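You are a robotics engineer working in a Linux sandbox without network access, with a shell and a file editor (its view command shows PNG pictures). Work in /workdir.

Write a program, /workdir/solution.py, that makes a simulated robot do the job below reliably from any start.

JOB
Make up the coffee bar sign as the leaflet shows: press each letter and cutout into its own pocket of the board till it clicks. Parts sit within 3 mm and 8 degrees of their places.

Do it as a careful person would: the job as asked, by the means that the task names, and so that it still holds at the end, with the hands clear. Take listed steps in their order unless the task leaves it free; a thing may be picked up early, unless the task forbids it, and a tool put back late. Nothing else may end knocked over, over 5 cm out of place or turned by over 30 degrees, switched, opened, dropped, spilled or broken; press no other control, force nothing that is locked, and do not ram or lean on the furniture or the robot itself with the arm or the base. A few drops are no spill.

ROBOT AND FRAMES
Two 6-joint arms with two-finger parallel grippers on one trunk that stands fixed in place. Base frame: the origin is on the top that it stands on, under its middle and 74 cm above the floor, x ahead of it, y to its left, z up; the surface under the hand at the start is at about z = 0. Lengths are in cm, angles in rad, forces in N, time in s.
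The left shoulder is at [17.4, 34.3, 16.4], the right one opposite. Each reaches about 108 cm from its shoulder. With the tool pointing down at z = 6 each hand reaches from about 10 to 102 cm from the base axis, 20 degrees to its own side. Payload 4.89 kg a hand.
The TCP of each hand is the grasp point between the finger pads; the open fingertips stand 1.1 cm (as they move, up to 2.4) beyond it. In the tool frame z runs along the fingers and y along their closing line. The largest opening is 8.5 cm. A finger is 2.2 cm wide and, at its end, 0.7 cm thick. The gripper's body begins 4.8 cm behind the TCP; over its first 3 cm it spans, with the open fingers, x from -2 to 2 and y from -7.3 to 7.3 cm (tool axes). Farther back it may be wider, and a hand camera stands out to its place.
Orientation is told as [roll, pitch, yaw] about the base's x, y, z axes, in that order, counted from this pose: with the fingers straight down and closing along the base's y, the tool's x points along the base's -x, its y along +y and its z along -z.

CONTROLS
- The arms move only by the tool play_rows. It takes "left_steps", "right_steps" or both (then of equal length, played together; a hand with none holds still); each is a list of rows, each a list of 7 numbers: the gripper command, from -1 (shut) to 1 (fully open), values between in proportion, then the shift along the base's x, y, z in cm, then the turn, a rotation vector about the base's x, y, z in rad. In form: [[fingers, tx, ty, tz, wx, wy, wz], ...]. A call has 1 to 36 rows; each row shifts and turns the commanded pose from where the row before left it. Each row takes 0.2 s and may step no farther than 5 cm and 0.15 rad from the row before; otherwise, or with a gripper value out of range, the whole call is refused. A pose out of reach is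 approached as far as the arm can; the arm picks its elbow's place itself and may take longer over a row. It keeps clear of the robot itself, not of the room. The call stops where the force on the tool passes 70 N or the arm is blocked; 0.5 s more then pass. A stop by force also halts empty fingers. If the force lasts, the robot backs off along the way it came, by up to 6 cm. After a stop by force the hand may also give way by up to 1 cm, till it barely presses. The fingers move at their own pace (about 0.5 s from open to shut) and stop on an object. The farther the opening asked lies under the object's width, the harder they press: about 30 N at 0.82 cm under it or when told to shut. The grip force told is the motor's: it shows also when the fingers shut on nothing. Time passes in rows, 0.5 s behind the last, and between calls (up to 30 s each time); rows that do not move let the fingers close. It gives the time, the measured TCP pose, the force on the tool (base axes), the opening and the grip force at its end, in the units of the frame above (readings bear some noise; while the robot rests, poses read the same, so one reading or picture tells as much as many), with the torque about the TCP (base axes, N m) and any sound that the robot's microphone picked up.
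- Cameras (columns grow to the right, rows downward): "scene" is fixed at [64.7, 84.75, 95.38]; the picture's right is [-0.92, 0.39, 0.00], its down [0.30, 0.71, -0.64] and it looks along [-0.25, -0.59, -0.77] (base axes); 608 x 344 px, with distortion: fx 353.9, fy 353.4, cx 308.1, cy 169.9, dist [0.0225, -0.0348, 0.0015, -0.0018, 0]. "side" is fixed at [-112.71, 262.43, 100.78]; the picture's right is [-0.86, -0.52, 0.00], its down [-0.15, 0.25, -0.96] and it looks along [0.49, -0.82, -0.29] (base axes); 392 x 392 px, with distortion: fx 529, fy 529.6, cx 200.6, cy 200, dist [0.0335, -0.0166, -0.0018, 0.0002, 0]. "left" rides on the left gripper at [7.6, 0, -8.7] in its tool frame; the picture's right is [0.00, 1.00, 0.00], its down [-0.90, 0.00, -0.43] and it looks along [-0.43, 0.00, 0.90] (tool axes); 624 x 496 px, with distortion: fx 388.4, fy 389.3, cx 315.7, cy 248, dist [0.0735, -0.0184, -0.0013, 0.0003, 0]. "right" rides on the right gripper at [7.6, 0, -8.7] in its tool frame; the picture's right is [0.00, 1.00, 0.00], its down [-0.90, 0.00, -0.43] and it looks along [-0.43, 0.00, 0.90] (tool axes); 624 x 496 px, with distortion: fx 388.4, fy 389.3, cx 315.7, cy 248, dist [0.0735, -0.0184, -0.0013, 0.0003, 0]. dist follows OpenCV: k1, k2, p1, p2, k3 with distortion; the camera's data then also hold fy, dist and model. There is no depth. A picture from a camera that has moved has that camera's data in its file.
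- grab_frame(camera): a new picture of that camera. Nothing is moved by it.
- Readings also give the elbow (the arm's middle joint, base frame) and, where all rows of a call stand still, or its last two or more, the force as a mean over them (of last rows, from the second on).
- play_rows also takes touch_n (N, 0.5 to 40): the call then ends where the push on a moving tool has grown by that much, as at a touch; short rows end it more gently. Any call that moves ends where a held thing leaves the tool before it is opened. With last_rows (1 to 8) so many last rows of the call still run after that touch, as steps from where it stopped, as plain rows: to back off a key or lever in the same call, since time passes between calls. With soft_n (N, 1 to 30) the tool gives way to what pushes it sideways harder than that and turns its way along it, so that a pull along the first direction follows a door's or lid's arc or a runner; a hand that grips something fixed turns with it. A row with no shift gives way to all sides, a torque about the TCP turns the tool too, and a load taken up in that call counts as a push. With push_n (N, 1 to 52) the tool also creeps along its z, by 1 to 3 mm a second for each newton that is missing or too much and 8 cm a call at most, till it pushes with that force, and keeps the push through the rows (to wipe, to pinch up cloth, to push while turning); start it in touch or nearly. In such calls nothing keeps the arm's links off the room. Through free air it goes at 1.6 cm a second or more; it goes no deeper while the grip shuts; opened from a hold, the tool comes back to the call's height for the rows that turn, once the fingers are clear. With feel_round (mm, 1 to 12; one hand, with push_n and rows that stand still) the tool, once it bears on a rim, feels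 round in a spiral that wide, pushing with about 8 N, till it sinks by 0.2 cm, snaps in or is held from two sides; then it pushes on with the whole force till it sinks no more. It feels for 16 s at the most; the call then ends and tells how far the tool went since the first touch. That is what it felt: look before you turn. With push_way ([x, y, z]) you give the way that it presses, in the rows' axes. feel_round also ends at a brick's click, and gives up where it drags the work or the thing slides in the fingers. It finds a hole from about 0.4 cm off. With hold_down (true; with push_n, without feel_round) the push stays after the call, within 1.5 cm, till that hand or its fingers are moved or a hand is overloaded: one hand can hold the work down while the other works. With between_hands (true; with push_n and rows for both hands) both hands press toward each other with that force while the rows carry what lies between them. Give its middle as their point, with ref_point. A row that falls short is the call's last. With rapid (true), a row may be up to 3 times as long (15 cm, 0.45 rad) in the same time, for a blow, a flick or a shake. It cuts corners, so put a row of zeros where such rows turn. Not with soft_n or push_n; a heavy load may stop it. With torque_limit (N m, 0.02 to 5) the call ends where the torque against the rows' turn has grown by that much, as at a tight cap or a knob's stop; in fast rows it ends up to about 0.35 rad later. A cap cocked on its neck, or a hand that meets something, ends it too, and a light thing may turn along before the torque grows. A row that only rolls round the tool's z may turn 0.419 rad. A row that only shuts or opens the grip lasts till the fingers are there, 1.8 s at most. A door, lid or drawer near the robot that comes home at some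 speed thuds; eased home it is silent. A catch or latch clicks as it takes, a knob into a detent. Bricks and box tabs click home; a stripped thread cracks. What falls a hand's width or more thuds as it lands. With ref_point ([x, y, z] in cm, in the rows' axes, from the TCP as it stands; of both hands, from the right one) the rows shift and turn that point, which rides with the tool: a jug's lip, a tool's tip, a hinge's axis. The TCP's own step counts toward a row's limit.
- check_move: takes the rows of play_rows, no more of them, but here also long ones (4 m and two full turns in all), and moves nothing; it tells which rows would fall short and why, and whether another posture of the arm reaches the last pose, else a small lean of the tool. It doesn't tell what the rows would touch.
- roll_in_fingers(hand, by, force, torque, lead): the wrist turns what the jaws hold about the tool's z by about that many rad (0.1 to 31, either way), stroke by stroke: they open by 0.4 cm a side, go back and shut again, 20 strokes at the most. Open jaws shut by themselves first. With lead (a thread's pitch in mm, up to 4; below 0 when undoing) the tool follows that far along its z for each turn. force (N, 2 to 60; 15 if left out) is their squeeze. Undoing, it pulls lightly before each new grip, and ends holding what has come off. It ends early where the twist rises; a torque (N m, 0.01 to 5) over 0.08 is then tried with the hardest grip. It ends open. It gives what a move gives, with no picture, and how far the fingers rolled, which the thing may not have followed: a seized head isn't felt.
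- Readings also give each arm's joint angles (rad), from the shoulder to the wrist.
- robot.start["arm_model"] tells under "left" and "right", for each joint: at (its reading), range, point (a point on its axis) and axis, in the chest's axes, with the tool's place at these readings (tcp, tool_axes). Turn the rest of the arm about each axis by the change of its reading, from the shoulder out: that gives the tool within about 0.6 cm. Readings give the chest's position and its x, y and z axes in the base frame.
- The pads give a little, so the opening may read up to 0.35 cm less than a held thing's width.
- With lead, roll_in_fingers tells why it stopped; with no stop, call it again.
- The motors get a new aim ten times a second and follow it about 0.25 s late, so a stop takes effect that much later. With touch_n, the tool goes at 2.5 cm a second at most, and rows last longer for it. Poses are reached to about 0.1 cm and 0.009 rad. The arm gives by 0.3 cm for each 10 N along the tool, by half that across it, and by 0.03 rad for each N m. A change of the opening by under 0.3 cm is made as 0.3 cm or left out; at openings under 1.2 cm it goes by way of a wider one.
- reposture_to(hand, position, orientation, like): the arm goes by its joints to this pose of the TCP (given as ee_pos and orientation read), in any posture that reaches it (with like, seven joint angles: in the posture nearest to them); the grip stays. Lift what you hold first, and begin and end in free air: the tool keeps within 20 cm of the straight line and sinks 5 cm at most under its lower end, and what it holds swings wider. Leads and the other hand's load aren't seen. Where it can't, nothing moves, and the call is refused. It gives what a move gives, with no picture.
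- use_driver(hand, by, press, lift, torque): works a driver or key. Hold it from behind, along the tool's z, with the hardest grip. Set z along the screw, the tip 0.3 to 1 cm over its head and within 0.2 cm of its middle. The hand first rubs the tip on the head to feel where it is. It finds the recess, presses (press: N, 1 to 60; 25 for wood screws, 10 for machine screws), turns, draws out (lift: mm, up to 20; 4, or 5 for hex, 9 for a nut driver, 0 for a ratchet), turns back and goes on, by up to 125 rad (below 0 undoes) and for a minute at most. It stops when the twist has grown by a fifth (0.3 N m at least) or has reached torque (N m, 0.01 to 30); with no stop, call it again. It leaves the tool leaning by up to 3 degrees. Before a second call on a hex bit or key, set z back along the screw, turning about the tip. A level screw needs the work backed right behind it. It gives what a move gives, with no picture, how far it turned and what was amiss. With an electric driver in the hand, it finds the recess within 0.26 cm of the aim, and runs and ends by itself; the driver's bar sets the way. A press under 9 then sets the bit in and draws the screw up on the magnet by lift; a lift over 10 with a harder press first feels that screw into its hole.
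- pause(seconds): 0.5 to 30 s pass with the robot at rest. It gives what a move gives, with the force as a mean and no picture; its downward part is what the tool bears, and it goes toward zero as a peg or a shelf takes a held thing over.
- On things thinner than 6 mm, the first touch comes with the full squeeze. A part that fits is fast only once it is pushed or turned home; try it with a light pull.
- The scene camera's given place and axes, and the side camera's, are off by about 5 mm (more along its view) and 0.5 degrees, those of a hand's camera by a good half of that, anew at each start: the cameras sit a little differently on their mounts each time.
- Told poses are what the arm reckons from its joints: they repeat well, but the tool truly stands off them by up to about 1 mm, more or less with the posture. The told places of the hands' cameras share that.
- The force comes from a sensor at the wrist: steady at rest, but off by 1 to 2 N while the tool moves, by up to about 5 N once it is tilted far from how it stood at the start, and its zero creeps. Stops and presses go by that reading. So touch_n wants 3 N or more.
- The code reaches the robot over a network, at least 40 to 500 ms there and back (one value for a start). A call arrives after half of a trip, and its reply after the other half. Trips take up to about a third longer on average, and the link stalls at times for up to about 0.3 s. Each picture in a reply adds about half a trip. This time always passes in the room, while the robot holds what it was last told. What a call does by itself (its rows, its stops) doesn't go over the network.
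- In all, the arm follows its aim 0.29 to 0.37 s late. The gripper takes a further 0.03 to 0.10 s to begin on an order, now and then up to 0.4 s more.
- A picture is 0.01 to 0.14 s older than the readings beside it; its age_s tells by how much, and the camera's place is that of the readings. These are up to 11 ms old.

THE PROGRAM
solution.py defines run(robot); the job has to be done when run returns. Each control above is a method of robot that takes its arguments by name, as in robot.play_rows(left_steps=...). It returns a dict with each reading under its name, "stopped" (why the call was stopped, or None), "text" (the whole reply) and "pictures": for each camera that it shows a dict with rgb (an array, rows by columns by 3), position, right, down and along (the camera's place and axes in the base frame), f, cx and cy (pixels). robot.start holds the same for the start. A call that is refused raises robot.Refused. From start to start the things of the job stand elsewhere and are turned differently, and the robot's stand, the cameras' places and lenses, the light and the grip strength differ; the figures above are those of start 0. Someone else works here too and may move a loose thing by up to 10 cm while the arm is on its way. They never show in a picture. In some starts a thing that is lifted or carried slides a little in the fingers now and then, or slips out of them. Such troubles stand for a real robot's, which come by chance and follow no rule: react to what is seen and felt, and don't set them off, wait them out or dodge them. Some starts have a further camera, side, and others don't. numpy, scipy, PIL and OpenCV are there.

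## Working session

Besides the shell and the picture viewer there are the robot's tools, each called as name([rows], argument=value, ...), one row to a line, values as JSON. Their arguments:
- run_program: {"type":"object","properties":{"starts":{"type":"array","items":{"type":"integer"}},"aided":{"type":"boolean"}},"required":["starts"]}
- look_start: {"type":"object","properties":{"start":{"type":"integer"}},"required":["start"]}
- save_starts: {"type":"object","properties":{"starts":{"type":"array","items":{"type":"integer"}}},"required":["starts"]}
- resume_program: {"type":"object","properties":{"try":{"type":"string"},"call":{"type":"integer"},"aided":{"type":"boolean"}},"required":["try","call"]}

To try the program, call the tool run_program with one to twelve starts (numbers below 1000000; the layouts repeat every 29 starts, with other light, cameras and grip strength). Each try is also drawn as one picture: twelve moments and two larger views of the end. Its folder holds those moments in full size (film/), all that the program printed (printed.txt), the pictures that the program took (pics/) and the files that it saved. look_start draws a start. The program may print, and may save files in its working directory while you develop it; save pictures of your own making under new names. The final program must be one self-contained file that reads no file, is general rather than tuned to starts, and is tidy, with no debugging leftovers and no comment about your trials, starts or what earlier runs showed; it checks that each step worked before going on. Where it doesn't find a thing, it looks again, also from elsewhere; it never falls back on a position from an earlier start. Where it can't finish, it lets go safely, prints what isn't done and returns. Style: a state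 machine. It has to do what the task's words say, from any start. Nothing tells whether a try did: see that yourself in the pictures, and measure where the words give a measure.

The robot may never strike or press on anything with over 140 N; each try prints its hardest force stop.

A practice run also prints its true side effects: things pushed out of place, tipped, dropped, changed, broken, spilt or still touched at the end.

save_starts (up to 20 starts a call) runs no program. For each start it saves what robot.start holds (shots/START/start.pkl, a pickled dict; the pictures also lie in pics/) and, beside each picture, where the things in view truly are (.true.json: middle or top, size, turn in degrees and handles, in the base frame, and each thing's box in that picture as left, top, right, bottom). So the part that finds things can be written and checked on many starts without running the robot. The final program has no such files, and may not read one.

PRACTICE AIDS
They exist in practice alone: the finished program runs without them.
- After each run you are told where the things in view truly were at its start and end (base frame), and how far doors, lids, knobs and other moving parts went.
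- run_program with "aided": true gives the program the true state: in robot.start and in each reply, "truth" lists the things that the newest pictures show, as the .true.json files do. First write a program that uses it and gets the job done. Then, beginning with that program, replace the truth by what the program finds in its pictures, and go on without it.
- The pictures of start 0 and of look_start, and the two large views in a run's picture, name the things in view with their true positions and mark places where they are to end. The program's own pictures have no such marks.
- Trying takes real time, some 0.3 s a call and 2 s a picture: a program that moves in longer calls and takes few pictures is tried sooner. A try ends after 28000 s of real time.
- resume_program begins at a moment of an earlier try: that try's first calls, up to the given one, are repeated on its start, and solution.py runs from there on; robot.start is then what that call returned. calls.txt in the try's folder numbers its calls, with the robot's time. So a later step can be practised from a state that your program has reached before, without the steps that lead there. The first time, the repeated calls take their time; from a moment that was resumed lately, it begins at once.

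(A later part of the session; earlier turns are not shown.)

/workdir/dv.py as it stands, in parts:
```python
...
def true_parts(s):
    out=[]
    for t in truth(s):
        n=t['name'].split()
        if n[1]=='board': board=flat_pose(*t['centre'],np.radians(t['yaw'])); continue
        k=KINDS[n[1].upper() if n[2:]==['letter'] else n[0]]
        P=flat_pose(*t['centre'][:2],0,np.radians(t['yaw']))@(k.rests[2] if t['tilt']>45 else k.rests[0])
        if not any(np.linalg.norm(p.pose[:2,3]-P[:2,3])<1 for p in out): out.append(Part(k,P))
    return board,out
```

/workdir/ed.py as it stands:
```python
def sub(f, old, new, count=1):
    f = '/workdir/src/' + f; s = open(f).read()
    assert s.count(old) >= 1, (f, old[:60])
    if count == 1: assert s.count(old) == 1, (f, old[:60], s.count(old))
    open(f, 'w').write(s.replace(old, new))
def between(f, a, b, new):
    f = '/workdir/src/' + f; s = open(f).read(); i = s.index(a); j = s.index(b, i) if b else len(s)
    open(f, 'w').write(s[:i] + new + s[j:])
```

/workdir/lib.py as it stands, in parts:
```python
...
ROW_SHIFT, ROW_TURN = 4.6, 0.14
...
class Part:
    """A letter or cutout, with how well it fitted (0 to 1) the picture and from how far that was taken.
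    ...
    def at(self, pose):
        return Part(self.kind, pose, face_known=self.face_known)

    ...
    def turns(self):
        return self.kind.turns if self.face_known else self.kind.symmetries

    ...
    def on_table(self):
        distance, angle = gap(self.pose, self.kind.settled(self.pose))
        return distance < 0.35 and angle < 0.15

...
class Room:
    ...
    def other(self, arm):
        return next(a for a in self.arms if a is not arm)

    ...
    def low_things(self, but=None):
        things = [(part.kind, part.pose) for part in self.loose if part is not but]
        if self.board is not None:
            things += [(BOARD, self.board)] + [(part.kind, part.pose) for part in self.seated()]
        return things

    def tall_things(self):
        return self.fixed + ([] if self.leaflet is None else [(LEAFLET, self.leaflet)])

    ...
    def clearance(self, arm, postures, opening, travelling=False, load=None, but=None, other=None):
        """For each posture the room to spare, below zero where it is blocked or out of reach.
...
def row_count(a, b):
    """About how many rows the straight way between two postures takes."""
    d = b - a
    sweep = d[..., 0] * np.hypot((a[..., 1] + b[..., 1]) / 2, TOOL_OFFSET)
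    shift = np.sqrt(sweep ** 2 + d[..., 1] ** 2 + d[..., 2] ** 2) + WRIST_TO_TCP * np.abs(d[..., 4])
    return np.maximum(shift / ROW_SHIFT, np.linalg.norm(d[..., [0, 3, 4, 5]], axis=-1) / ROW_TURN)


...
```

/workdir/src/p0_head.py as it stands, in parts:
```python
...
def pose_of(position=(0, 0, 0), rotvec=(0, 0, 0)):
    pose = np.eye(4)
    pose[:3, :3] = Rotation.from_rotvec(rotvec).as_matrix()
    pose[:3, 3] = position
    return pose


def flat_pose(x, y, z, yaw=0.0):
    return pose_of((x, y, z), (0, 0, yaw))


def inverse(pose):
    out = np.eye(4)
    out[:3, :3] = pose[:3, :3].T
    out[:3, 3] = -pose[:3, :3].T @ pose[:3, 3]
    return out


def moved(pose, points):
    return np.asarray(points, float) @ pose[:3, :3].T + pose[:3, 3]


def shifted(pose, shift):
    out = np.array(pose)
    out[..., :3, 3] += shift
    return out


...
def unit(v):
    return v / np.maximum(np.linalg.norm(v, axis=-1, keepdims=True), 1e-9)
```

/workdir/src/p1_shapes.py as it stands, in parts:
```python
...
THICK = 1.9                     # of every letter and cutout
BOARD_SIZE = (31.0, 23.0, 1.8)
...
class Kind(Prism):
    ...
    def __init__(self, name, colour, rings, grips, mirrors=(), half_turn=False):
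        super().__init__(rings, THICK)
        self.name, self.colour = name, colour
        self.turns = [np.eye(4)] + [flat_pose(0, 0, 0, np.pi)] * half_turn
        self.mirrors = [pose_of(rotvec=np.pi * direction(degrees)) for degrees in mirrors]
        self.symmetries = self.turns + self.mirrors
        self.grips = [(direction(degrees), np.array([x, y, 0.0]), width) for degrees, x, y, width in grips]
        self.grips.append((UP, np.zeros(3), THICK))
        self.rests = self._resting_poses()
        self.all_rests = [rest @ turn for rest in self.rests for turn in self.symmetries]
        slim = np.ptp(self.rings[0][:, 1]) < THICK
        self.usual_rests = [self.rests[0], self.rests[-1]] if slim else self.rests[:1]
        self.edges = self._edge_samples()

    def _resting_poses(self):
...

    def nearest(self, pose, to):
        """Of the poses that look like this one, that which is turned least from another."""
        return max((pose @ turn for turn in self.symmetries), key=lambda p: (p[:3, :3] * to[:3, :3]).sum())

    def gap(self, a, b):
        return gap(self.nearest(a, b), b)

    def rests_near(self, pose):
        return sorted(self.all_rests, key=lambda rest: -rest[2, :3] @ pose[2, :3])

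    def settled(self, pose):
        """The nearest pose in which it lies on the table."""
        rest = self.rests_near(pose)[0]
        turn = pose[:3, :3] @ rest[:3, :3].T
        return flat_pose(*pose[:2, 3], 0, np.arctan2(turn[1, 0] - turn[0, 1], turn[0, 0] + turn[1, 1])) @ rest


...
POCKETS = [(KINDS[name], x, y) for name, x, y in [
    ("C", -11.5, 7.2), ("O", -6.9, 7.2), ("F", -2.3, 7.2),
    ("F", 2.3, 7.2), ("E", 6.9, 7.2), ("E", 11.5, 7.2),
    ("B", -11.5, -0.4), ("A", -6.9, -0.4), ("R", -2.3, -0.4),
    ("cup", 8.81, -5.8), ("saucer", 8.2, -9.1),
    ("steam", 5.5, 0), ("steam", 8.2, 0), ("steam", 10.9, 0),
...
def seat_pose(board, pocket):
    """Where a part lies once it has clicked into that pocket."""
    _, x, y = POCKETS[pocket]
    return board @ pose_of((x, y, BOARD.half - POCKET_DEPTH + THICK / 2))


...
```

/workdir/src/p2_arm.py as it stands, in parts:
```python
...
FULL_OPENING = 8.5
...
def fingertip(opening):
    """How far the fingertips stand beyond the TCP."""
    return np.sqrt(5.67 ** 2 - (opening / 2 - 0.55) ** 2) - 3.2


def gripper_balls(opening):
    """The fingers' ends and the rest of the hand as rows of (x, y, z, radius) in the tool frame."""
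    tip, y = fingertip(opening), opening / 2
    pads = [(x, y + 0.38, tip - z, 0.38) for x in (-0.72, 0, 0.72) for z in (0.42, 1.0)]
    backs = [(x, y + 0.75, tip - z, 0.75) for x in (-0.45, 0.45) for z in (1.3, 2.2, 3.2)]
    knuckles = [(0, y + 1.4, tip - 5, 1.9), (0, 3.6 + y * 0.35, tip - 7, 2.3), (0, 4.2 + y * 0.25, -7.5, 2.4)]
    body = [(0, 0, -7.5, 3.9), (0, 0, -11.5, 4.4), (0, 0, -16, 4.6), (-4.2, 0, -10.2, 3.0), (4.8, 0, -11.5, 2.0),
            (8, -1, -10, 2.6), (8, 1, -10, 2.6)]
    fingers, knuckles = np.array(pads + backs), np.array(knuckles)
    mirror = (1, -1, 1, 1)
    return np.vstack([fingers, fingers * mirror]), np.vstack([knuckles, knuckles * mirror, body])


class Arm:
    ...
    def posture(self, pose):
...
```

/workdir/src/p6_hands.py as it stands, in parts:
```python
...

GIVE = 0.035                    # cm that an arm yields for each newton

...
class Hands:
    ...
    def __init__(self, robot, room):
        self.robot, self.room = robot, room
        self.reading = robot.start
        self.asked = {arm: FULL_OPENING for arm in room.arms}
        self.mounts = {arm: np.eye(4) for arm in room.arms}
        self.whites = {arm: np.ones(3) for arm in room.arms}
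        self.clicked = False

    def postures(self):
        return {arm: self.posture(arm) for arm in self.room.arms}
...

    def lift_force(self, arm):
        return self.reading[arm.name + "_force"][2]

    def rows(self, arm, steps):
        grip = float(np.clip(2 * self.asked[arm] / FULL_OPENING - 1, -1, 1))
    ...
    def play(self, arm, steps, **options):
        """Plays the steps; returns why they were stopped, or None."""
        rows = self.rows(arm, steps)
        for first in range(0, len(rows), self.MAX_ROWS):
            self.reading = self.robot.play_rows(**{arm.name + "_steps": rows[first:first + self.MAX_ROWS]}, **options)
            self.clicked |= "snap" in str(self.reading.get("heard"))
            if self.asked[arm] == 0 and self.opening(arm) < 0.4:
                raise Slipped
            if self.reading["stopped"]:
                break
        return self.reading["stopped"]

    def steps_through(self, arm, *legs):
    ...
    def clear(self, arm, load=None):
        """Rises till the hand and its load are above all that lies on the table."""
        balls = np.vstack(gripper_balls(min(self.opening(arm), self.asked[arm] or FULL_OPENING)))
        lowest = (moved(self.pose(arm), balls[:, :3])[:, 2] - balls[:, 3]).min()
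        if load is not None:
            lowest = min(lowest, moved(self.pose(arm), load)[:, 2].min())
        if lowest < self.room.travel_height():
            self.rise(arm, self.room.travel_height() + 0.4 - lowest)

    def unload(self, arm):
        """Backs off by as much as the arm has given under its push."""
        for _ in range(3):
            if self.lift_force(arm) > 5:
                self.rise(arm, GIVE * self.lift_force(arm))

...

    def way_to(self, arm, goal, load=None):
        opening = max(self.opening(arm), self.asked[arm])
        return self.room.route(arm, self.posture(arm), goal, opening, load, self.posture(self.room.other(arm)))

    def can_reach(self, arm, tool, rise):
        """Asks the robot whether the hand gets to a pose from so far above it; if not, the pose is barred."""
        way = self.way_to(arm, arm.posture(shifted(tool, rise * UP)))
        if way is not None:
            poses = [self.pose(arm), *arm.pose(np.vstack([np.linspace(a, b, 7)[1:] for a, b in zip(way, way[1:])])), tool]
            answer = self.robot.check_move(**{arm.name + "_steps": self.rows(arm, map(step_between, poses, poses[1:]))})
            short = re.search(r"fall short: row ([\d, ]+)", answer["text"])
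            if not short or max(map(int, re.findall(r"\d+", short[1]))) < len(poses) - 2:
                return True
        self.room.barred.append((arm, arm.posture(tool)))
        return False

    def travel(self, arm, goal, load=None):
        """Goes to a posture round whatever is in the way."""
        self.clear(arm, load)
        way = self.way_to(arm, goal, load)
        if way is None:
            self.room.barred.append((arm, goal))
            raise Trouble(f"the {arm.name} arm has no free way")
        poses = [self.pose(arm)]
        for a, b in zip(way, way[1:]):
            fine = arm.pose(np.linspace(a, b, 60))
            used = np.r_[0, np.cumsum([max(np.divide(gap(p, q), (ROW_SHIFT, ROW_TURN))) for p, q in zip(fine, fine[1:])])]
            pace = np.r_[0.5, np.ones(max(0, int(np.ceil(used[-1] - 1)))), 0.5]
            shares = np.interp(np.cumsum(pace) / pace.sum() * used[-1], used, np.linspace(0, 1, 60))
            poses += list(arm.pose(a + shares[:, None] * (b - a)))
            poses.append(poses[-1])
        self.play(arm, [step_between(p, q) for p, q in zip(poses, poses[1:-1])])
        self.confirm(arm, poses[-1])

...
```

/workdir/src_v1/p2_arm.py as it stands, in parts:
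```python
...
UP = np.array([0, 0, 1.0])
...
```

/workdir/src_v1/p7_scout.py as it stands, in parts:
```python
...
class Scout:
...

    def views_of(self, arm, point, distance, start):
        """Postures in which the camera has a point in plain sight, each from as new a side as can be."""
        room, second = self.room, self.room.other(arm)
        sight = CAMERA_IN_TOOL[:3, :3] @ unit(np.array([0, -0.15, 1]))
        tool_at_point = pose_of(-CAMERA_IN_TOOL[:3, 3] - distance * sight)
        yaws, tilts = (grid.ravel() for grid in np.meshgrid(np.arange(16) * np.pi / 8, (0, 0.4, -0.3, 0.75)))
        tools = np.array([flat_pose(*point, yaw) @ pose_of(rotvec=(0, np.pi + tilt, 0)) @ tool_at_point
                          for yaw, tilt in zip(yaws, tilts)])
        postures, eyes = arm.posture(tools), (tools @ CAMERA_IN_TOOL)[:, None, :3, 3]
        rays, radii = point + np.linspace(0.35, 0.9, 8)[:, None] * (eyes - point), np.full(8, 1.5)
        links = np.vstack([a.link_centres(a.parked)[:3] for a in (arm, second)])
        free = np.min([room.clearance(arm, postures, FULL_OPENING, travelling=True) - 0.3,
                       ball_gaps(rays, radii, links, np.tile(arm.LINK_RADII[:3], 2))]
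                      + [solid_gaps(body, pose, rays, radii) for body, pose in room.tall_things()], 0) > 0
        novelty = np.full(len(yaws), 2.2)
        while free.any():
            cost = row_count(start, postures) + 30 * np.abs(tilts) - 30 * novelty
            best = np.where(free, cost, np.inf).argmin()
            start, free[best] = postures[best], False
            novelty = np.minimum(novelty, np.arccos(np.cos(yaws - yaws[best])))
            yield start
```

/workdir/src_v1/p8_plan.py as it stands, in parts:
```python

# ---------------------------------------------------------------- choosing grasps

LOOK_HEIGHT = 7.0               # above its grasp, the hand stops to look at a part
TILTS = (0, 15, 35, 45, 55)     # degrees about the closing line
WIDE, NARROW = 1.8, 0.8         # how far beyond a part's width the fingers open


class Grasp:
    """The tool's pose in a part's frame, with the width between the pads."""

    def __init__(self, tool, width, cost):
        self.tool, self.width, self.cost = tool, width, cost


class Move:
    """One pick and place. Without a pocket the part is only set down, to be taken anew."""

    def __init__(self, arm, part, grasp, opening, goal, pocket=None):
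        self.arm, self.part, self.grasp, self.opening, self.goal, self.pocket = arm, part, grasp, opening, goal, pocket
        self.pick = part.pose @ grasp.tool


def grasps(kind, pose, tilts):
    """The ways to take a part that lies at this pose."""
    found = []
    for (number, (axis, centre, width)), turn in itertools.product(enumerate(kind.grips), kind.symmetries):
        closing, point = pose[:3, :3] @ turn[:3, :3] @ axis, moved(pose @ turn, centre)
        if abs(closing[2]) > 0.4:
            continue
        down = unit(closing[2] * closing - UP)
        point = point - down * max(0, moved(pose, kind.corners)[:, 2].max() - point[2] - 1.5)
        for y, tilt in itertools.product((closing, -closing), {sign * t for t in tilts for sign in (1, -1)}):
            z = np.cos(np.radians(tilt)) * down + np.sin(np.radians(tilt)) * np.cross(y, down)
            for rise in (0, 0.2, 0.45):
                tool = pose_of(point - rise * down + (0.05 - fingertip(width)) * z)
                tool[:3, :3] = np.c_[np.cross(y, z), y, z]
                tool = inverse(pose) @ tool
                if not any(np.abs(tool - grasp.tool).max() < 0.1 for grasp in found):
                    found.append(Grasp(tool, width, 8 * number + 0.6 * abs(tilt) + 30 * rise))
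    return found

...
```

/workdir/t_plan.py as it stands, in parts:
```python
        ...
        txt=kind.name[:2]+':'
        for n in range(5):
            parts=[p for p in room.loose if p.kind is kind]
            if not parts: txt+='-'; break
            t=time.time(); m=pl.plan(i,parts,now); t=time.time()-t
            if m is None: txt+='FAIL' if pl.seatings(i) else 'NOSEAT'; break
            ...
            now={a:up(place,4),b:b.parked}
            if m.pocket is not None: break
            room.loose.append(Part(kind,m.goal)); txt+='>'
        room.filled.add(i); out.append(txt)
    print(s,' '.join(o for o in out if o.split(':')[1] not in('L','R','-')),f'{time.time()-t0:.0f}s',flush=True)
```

```bash
cd /workdir && python - <<'E'
from ed import *
sub('p6_hands.py','GIVE = 0.035                    # cm that an arm yields for each newton',
 'GIVE = 0.022                    # cm that an arm yields for each newton, at the least\nSQUEEZE = 1.3                   # how far under a part\'s width the fingers are told to shut')
sub('p6_hands.py','''        self.clicked = False

''','''        self.holding = False
        self.clicked = False
        self.pops = []          # where the hand was when some seated part was heard to come loose

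''')
sub('p6_hands.py','''    def lift_force(self, arm):
        return self.reading[arm.name + "_force"][2]

''','')
sub('p6_hands.py','''            self.clicked |= "snap" in str(self.reading.get("heard"))
            if self.asked[arm] == 0 and self.opening(arm) < 0.4:
                raise Slipped
            if self.reading["stopped"]:
                break
        return self.reading["stopped"]
''','''            self.listen(arm)
            stopped = self.reading["stopped"]
            if self.holding and (self.opening(arm) < self.asked[arm] + 0.3 or "left the tool" in str(stopped)):
                self.holding = False
                raise Slipped
            if stopped:
                return stopped
        return None

    def listen(self, arm):
        for sound in re.findall("snap|pop", str(self.reading.get("heard"))):
            if sound == "pop" and not (self.holding and self.clicked):
                self.pops.append(self.pose(arm)[:3, 3])
            self.clicked = sound == "snap"
''')
sub('p6_hands.py','''        balls = np.vstack(gripper_balls(min(self.opening(arm), self.asked[arm] or FULL_OPENING)))
''','''        balls = np.vstack(gripper_balls(self.opening(arm)))
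''')
between('p6_hands.py','    def unload(self, arm):','    def way_to(','''    def press(self, arm, force):
        self.play(arm, [np.zeros(6)] * 6, push_n=force, push_way=[0, 0, -1])

    def unload(self, arm):
        """Backs off by as much as the arm has given under its push."""
        for _ in range(3):
            force = self.reading[arm.name + "_force"][2]
            if force > 6:
                self.rise(arm, GIVE * force)

    def open(self, arm, opening):
        self.asked[arm], self.holding = opening, False
        self.play(arm, [np.zeros(6)])

    def grip(self, arm, width):
        self.asked[arm], self.holding = max(width - SQUEEZE, 0), True
        self.play(arm, [np.zeros(6)])

''')
sub('p6_hands.py','''        way = self.way_to(arm, arm.posture(shifted(tool, rise * UP)))
        if way is not None:
            poses = [self.pose(arm), *arm.pose(np.vstack([np.linspace(a, b, 7)[1:] for a, b in zip(way, way[1:])])), tool]
''','''        way = self.way_to(arm, arm.posture(raised(tool, rise)))
        if way is not None:
            postures = np.vstack([np.linspace(a, b, 7)[1:] for a, b in zip(way, way[1:])])
            poses = [self.pose(arm), *arm.pose(postures), tool]
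''')
sub('p6_hands.py','''            used = np.r_[0, np.cumsum([max(np.divide(gap(p, q), (ROW_SHIFT, ROW_TURN))) for p, q in zip(fine, fine[1:])])]
''','''            rows = [max(np.divide(gap(p, q), (ROW_SHIFT, ROW_TURN))) for p, q in zip(fine, fine[1:])]
            used = np.r_[0, np.cumsum(rows)]
''')
sub('p2_arm.py','''def gripper_balls(opening):''','''def raised(tool, by):
    """Tool poses drawn back as nearly upward as the fingers can slide past a part."""
    closing = tool[..., :3, 1]
    return shifted(tool, by * unit(UP - closing[..., 2:] * closing))


def gripper_balls(opening):''')
sub('p7_scout.py','''    def views_of(self, arm, point, distance, start):
        """Postures in which the camera has a point in plain sight, each from as new a side as can be."""''',
'''    def views_of(self, arm, point, distance, start, slant):
        """Postures in which the camera has a point in plain sight, each from as new a side as can be.
        The tool is best tilted by `slant`; the less that is, the more the camera looks from the side."""''')
sub('p7_scout.py','30 * np.abs(tilts) -','50 * np.abs(tilts - slant) -')
sub('p1_shapes.py','''        self.all_rests = [rest @ turn for rest in self.rests for turn in self.symmetries]
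        slim = np.ptp(self.rings[0][:, 1]) < THICK
        self.usual_rests = [self.rests[0], self.rests[-1]] if slim else self.rests[:1]
''','''        slim = np.ptp(self.rings[0][:, 1]) < THICK
        self.usual_rests = [self.rests[0], self.rests[-1]] if slim else self.rests[:1]
        self.all_rests = self.alike(self.rests)
''')
sub('p1_shapes.py','''    def nearest(self, pose, to):''','''    def alike(self, rests):
        """These resting poses and those that look the same but have another side down."""
        return list({tuple((rest @ turn)[2, :3].round(2)): rest @ turn
                     for rest in rests for turn in self.symmetries}.values())

    def nearest(self, pose, to):''')
open('src/p8_plan.py','w').write('''

# ---------------------------------------------------------------- choosing grasps

LOOK_HEIGHT = 7.0               # above its grasp, the hand stops to look at a part
TILTS = (0, 15, 35, 45, 55)     # degrees about the closing line
WIDE, NARROW = 1.8, 0.8         # how far beyond a part's width the fingers open
TIP_GAP = 0.27                  # left under the fingertips


class Grasp:
    """The tool's pose in a part's frame, with the width between the pads."""

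    def __init__(self, tool, width, cost):
        self.tool, self.width, self.cost = tool, width, cost


class Move:
    """One pick and place. Without a pocket the part is only set down, to be taken anew."""

    def __init__(self, arm, part, grasp, opening, goal, pocket=None):
        self.arm, self.part, self.grasp, self.opening, self.goal, self.pocket = arm, part, grasp, opening, goal, pocket
        self.pick = part.pose @ grasp.tool


def tip_height(tool, width):
    """Of the lowest corner of the fingertips."""
    x, y, z, height = np.moveaxis(tool[..., 2, :], -1, 0)
    return height + fingertip(width) * z - 1.1 * np.abs(x) - width / 2 * np.abs(y)


def tilt_of(tool):
    return np.degrees(np.arccos(np.clip(-tool[2, 2], -1, 1)))


def can_rest(tool):
    """Whether a held part can be left on the table with the tool turned like this."""
    return abs(tool[2, 1]) < 0.15 and tool[2, 2] < -0.5


def grasps(kind, pose, tilts, floor=0.0, rest=None, rises=(0, 0.2)):
    """The ways to take a part that lies at a pose, and that also allow to set it down as `rest` if given."""
    found, corners = {}, moved(pose, kind.corners)
    tilts = sorted({sign * tilt for tilt in np.radians(tilts) for sign in (1, -1)})
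    for (number, (axis, centre, width)), turn in itertools.product(enumerate(kind.grips), kind.symmetries):
        closing, point = pose[:3, :3] @ turn[:3, :3] @ axis, moved(pose @ turn, centre)
        if abs(closing[2]) > 0.6 or rest is not None and abs(rest[2, :3] @ turn[:3, :3] @ axis) > 0.15:
            continue
        up = unit(UP - closing[2] * closing)
        top = (corners @ up).max()
        point = point - up * (max(point @ up - top + 0.95, 0) + 0.05)
        for y, tilt in itertools.product((closing, -closing), tilts):
            z = -np.cos(tilt) * up + np.sin(tilt) * np.cross(up, y)
            tool = pose_of(point - fingertip(width) * z)
            tool[:3, :3] = np.c_[np.cross(y, z), y, z]
            cost = 8 * number + 0.015 * tilt_of(tool) ** 2
            if rest is not None:
                there = rest @ inverse(pose) @ tool
                if not can_rest(there):
                    continue
                tool = pose @ inverse(rest) @ shifted(there, max(TIP_GAP - tip_height(there, width), 0) * UP)
                cost += 0.015 * tilt_of(there) ** 2
            needed = max(floor + TIP_GAP - tip_height(tool, width), 0) / up[2]
            overlap = top - moved(tool, fingertip(width) * UP) @ up + 1.1 * abs(np.sin(tilt))
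            for rise in needed + np.array(rises):
                if overlap - rise > 0.3:
                    grasp = Grasp(inverse(pose) @ shifted(tool, rise * up), width,
                                  cost + 10 * rise + 40 * max(0.9 - overlap + rise, 0))
                    found.setdefault(tuple(grasp.tool.round(2).flat), grasp)
    return list(found.values())


class Planner:
    def __init__(self, room):
        self.room = room
        self.used_spots = []

    def spare(self, arm, tools, width, opening, but, top=LOOK_HEIGHT, least=0.0):
        """For each tool pose the room to spare on the way down to it and as the fingers shut; exact if over `least`."""
        spare = np.where(tools[:, 2, 2] < -0.5, 1.0, -10.0)
        for rise, wide in ((0, opening), (top, opening), (0, width), (1.2, opening), (top / 2, opening)):
            free = spare > least
            if free.any():
                postures = arm.posture(raised(tools[free], rise))
                spare[free] = np.minimum(spare[free], self.room.clearance(arm, postures, wide, but=but))
        return spare

    def usable(self, arm, pose, options, beyond, but, top=LOOK_HEIGHT, least=0.0):
        """{grasp: room to spare} of those grasps that are free with the part at this pose."""
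        free = {}
        for width in sorted({grasp.width for grasp in options}):
            alike = [grasp for grasp in options if grasp.width == width]
            tools = np.array([pose @ grasp.tool for grasp in alike])
            spare = self.spare(arm, tools, width, min(width + beyond, FULL_OPENING), but, top, least)
            free.update((grasp, room) for grasp, room in zip(alike, spare) if room > least)
        return free

    def seatings(self, pocket):
        """(arm, grasp) with which a part can be pressed into a pocket, the tool as upright as can be."""
        seat = seat_pose(self.room.board, pocket)
        for tilts in (TILTS[:1], TILTS[1:2], TILTS[2:3], TILTS[3:]):
            options = grasps(POCKETS[pocket][0], seat, tilts, BOARD_SIZE[2])
            found = [(arm, grasp) for arm in self.room.arms
                     for grasp in self.usable(arm, seat, options, NARROW, None, 3.5)]
            if found:
                least = min(grasp.cost for _, grasp in found)
                return [(arm, grasp) for arm, grasp in found if grasp.cost < least + 4]
        return []

    def picks(self, arm, part, options, but):
        """(grasp, opening) for those grasps with which the arm can take the part."""
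        wide = self.usable(arm, part.pose, options, WIDE, but)
        narrow = self.usable(arm, part.pose, [grasp for grasp in options if grasp not in wide], NARROW, but)
        return ([(grasp, min(grasp.width + WIDE, FULL_OPENING)) for grasp in wide]
                + [(grasp, grasp.width + NARROW) for grasp in narrow])

    def insertions(self, part, pocket, seatings, but):
        """The moves that bring a part straight into its pocket."""
        moves, seat = [], seat_pose(self.room.board, pocket)
        for turn, arm in itertools.product(part.turns(), self.room.arms):
            if (part.pose @ turn)[2, 2] > 0.8:
                options = [Grasp(turn @ grasp.tool, grasp.width, grasp.cost) for a, grasp in seatings if a is arm]
                moves += [Move(arm, part, grasp, opening, seat @ inverse(turn), pocket)
                          for grasp, opening in self.picks(arm, part, options, but)]
        return moves

    def spots(self, part, but):
        """Bare places on the table, the handiest first."""
        room = self.room
        cells = np.array([(x, room.board[1, 3] + y, 0) for x in range(12, 56, 3) for y in range(-45, 46, 3)])
        things = room.low_things(but) + room.tall_things()
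        free = np.min([(moved(inverse(pose), cells + UP) @ body.planes[:, :3].T + body.planes[:, 3]).max(1)
                       for body, pose in things], 0) - part.kind.radius
        foot = np.min([np.linalg.norm(cells - arm.base, axis=1) for arm in room.arms], 0)
        cost = (np.linalg.norm(cells - part.pose[:3, 3], axis=1) + np.linalg.norm(cells - room.board[:3, 3], axis=1)
                - 6 * np.minimum(free, 8) + 3 * np.maximum(30 - foot, 0))
        chosen = []
        for i in np.argsort(cost):
            taken = chosen + self.used_spots[-3:]
            if free[i] > 2 and foot[i] > 15 and all(np.linalg.norm(cells[i] - spot) > 5 for spot in taken):
                chosen.append(cells[i])
        return chosen

    def set_downs(self, arm, part, picks, rest, spot, but):
        """The moves with these (grasp, opening) that leave the part on a spot, lying as `rest`."""
        goals = [flat_pose(*spot, yaw) @ rest for yaw in np.arange(12) * np.pi / 6]
        moves = []
        for width in sorted({grasp.width for grasp, _ in picks}):
            alike = [Move(arm, part, grasp, opening, goal)
                     for grasp, opening in picks if grasp.width == width for goal in goals]
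            tools = np.array([move.goal @ move.grasp.tool for move in alike])
            moves += itertools.compress(alike, self.spare(arm, tools, width, width + NARROW, but) > 0.05)
        return moves

    def transfers(self, part, flips, now, but):
        """Moves that set a part down elsewhere, so many flips from face up, the handiest first."""
        kind = part.kind
        if flips == part.flips():
            rests = kind.rests_near(part.pose)[:1]
        else:
            rests = ([rest for rest in kind.alike(kind.usual_rests) if part.at(rest).flips() == flips]
                     or [rest for rest in kind.all_rests if part.at(rest).flips() == flips])
        ways = []
        for rest in rests:
            options = grasps(kind, part.pose, TILTS, rest=rest)
            for arm in self.room.arms:
                picks = sorted(self.picks(arm, part, options, but), key=lambda pick: pick[0].cost)
                ways.append((arm, picks[:6], rest))
        for spot in self.spots(part, but)[:12]:
            moves = [move for arm, picks, rest in ways for move in self.set_downs(arm, part, picks, rest, spot, but)]
            goals = []
            for move in sorted(moves, key=lambda move: self.cost(move, now)):
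                if not any(kind.gap(move.goal, goal)[1] < 0.8 for goal in goals):
                    goals.append(move.goal)
                    yield move

    def cost(self, move, now):
        arm, second = move.arm, self.room.other(move.arm)
        pick, place = arm.posture(move.pick), arm.posture(move.goal @ move.grasp.tool)
        rows = row_count(now[arm], pick) + row_count(pick, place) + row_count(now[second], second.parked)
        return (move.grasp.cost + 0.3 * rows + 12 * (move.opening < move.grasp.width + 1)
                + 30 * (1 - min(move.part.quality, 0.7)))

    def first_move(self, part, pocket, seatings, now, steps, but):
        """The first of so many moves that bring a part into its pocket, or None."""
        if steps == 1:
            return min(self.insertions(part, pocket, seatings, but), key=lambda m: self.cost(m, now), default=None)
        for flips in range(max(part.flips() - 1, 0), min(part.flips(), steps - 2) + 1):
            for move in itertools.islice(self.transfers(part, flips, now, but), 40 if steps == 2 else 5):
                if self.first_move(part.at(move.goal), pocket, seatings, now, steps - 1, but):
                    return move
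        return None

    def plan(self, pocket, parts, now):
        """The best next move towards filling a pocket with one of these parts, or None."""
        seatings = self.seatings(pocket)
        lying = [part for part in parts if part.on_table()]
        for steps in range(1, 5 if seatings else 0):
            moves = [self.first_move(part, pocket, seatings, now, steps, part) for part in lying]
            if any(moves):
                return min(filter(None, moves), key=lambda move: self.cost(move, now))
        return next(filter(None, (self.retrieval(part, now) for part in parts)), None)

    def aside(self, arm, part, grasp, opening, now):
        """A move with this grasp that leaves the part on a bare spot, turned as little as can be; or None."""
        spots = self.spots(part, part)[:12]
        for rest in part.kind.rests_near(part.pose):
            if can_rest(rest @ grasp.tool):
                lift = max(TIP_GAP - tip_height(rest @ grasp.tool, grasp.width), 0)
                for spot in spots:
                    moves = self.set_downs(arm, part, [(grasp, opening)], rest, spot + lift * UP, part)
                    if moves:
                        return min(moves, key=lambda move: self.cost(move, now))
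        return None

    def retrieval(self, part, now):
        """A move that takes a part out from wherever it lies, by what the fingers can reach of it; or None."""
        options = grasps(part.kind, part.pose, TILTS[:4], rises=np.arange(0, 2.1, 0.2))
        ranked = [(grasp.cost + 150 * max(0.15 - spare, 0) + 25 * (WIDE - beyond) ** 2, arm, grasp, beyond)
                  for arm, beyond in itertools.product(self.room.arms, (1.4, NARROW, 0.5))
                  for grasp, spare in self.usable(arm, part.pose, options, beyond, part, least=-0.3).items()]
        ranked.sort(key=lambda entry: entry[0])
        moves = (self.aside(arm, part, grasp, grasp.width + beyond, now) for _, arm, grasp, beyond in ranked[:30])
        return next(filter(None, moves), None)

    def pressings(self, pocket, now):
        """(arm, tool pose, opening) with which both fingertips rest on a part in its pocket, the handiest first."""
        kind, seat = POCKETS[pocket][0], seat_pose(self.room.board, pocket)
        found = []
        for grasp, arm in itertools.product(grasps(kind, seat, TILTS[:4], rises=[0]), self.room.arms):
            opening, tool = max(grasp.width - 1.8, 0.1), seat @ grasp.tool
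            middle = np.r_[moved(tool, fingertip(grasp.width) * UP)[:2], seat[2, 3] + THICK / 2]
            tool = shifted(tool, middle - moved(tool, (-1.1 * np.sign(tool[2, 0].round(2)), 0, fingertip(opening))))
            postures = arm.posture(np.array([raised(tool, rise) for rise in (0.3, 2)]))
            if grasp.width == kind.grips[0][2] and self.room.clearance(arm, postures, opening).min() > 0:
                found.append((grasp.cost + 0.3 * row_count(now[arm], postures[1]), arm, tool, opening))
        return [entry[1:] for entry in sorted(found, key=lambda entry: entry[0])]
''')
E
python build.py && sed -i 's/(k.rests\[2\] if/(k.rests[-1] if/' dv.py && python - <<'E'
import re
s=open('/workdir/t_plan.py').read()
s=s.replace("        for n in range(5):","        again=kind.name=='saucer'\n        for n in range(9):")
s=s.replace("m=pl.plan(i,parts,now); t=","m=pl.plan(i,parts,now) if all(p.on_table() for p in parts) else pl.retrieval([p for p in parts if not p.on_table()][0],now); t=")
s=s.replace("""            if m.pocket is not None: break
            room.loose.append(Part(kind,m.goal)); txt+='>'""","""            if m.pocket is not None:
                if not pl.pressings(i,now): txt+='NOPRESS'
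                if not again: break
                again=False; room.loose.append(Part(kind,seat_pose(room.board,i)@kind.mirrors[0],face_known=True)); txt+=' | '; continue
            room.loose.append(m.part.at(kind.settled(m.goal))); pl.used_spots.append(m.goal[:3,3]*(1,1,0)); txt+='>'""")
s=s.replace("if o.split(':')[1] not in","if o.split(':',1)[1] not in")
open('/workdir/t_plan.py','w').write(s)
E
time python t_plan.py 1
```

```text
2022 lines
0 C:L35/35>L cu:L15/15>L sa:L35/55>L | L>L45/45>L45/45>L 4s
1 F:L35/35>L E:L15/15>L sa:L45/45>L | L>L35/55>L35/55>L 6s
2 C:Rw3.6>R F:L15/15w3.6>L R:R35/35w3.6>R sa:L15/15w1.9>R45/45>R | L>L45/45>R45/45>R 4s
3 C:L35/35>L E:L15/15>Ln E:Rw3.6>R A:R15/15>R sa:L45/45>L | L>L35/55>L15/15>L35/55>L 6s
4 F:L15/15>L R:L15/15>L cu:L35/35w5.75>L sa:L45/45>L | L>L45/45>R45/45>R st:R35/35>R 5s
5 C:L35/35w3.6>R sa:R45/45>R | L>L45/45>L45/45>L 4s
6 F:L15/15>R E:R15/15w3.6>R B:R15/15w3.6>R sa:R45/45>R | L>R45/45>L45/45>L 4s
7 F:L15/15>L E:L35/35w3.6>L A:L15/15>L R:R35/35>R sa:L45/45>L | L>L45/45>L35/55>L st:R15/15>R 4s
8 C:Lw3.6>L B:L15/15w3.6>R sa:L45/45>L | L>L45/45>L45/45>L be:L35/35>L 4s
9 F:L15/15>L F:L15/15>L E:L35/35>L sa:L45/45>L | L>L45/45>L45/45>L be:L15/15>R 5s
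10 A:R15/15>R sa:R45/45>R | L>L45/45>R45/45>R st:R35/35w1.4>R be:R15/15 4s
11 F:L15/15w3.6>L E:R15/15>R cu:L15/15 sa:L45/45>L15/15 | L15/15>L45/45>L45/45>L15/15 st:L15/15>L 4s
12 O:R35/35>R F:R15/15>R cu:R15/15>R sa:R45/45>R | L>L45/45>L45/45>L 4s
13 F:Rw3.6>R F:R15/15>R E:L15/15>L A:L15/15>L sa:L45/45>L | L>L45/45>L45/45>L 5s
14 F:L15/15>L A:L15/15>L sa:R45/45>R | L>L45/45>R45/45>R st:L35/35w1.4>L 4s
15 C:L35/35>L F:L15/15w3.6>L cu:L15/15>R sa:R45/45>L15/15 | L15/15>L45/45>R35/55>R15/15 st:R15/15>R 4s
16 O:R35/35>R F:R35/35>R E:R15/15>R R:R15/15w3.6>R sa:L45/45>L | L>L35/55>L>L35/55>L 6s
17 O:R35/35w3.6>R F:R15/15NOPRESS F:Rw0.98NOPRESS E:Rw3.6 R:L15/15>L sa:R45/45>R | L>L45/45>L45/45>L st:L15/15>L be:L35/35>L 5s
18 O:L35/35>L F:L35/35>R sa:L45/45n>L | L>L45/45>L45/45>L 4s
19 F:L15/15>L sa:R45/45>R | L>R45/45>L35/55>R st:R15/15>R 4s
20 E:R15/15>L sa:L45/45>L | L>L45/45>L45/45>L st:R35/35>R be:R15/15>R 4s
21 O:R15/15>R sa:L45/45>L | L>L45/45>L45/45>L be:R35/35>R 4s
22 C:L35/35>L sa:L45/45>L | L>L45/45>L45/45>L 3s
23 C:R15/15>L F:R15/15w3.6>R R:R15/15>R sa:R45/45>L | L>R45/45>R45/45>L be:L15/15>L 4s
24 sa:L45/45>L | L>L45/45>L45/45>L st:L15/15>L 4s
25 E:R35/35>R sa:R45/45>R | L>L45/45>R45/45>R st:R15/15w1.4>R 4s
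26 O:R15/15>R F:R15/15>R F:L15/15w3.6>L A:R15/15>R sa:L45/45>L | L>L45/45>L35/55>L st:R35/35>R 5s
27 F:L35/35>L B:R15/15w3.6>R sa:R35/55>R | L>L45/45>R35/55>R st:R15/15>R st:L35/35>L 5s
28 C:L35/35w3.6>L F:R15/15>R F:R15/15>R E:R15/15>R R:R15/15>R sa:R35/55>R | L>L45/45>L45/45>L st:L15/15>L be:L15/15>L 6s
real	2m8.821s
user	2m24.430s
sys	0m3.170s
```

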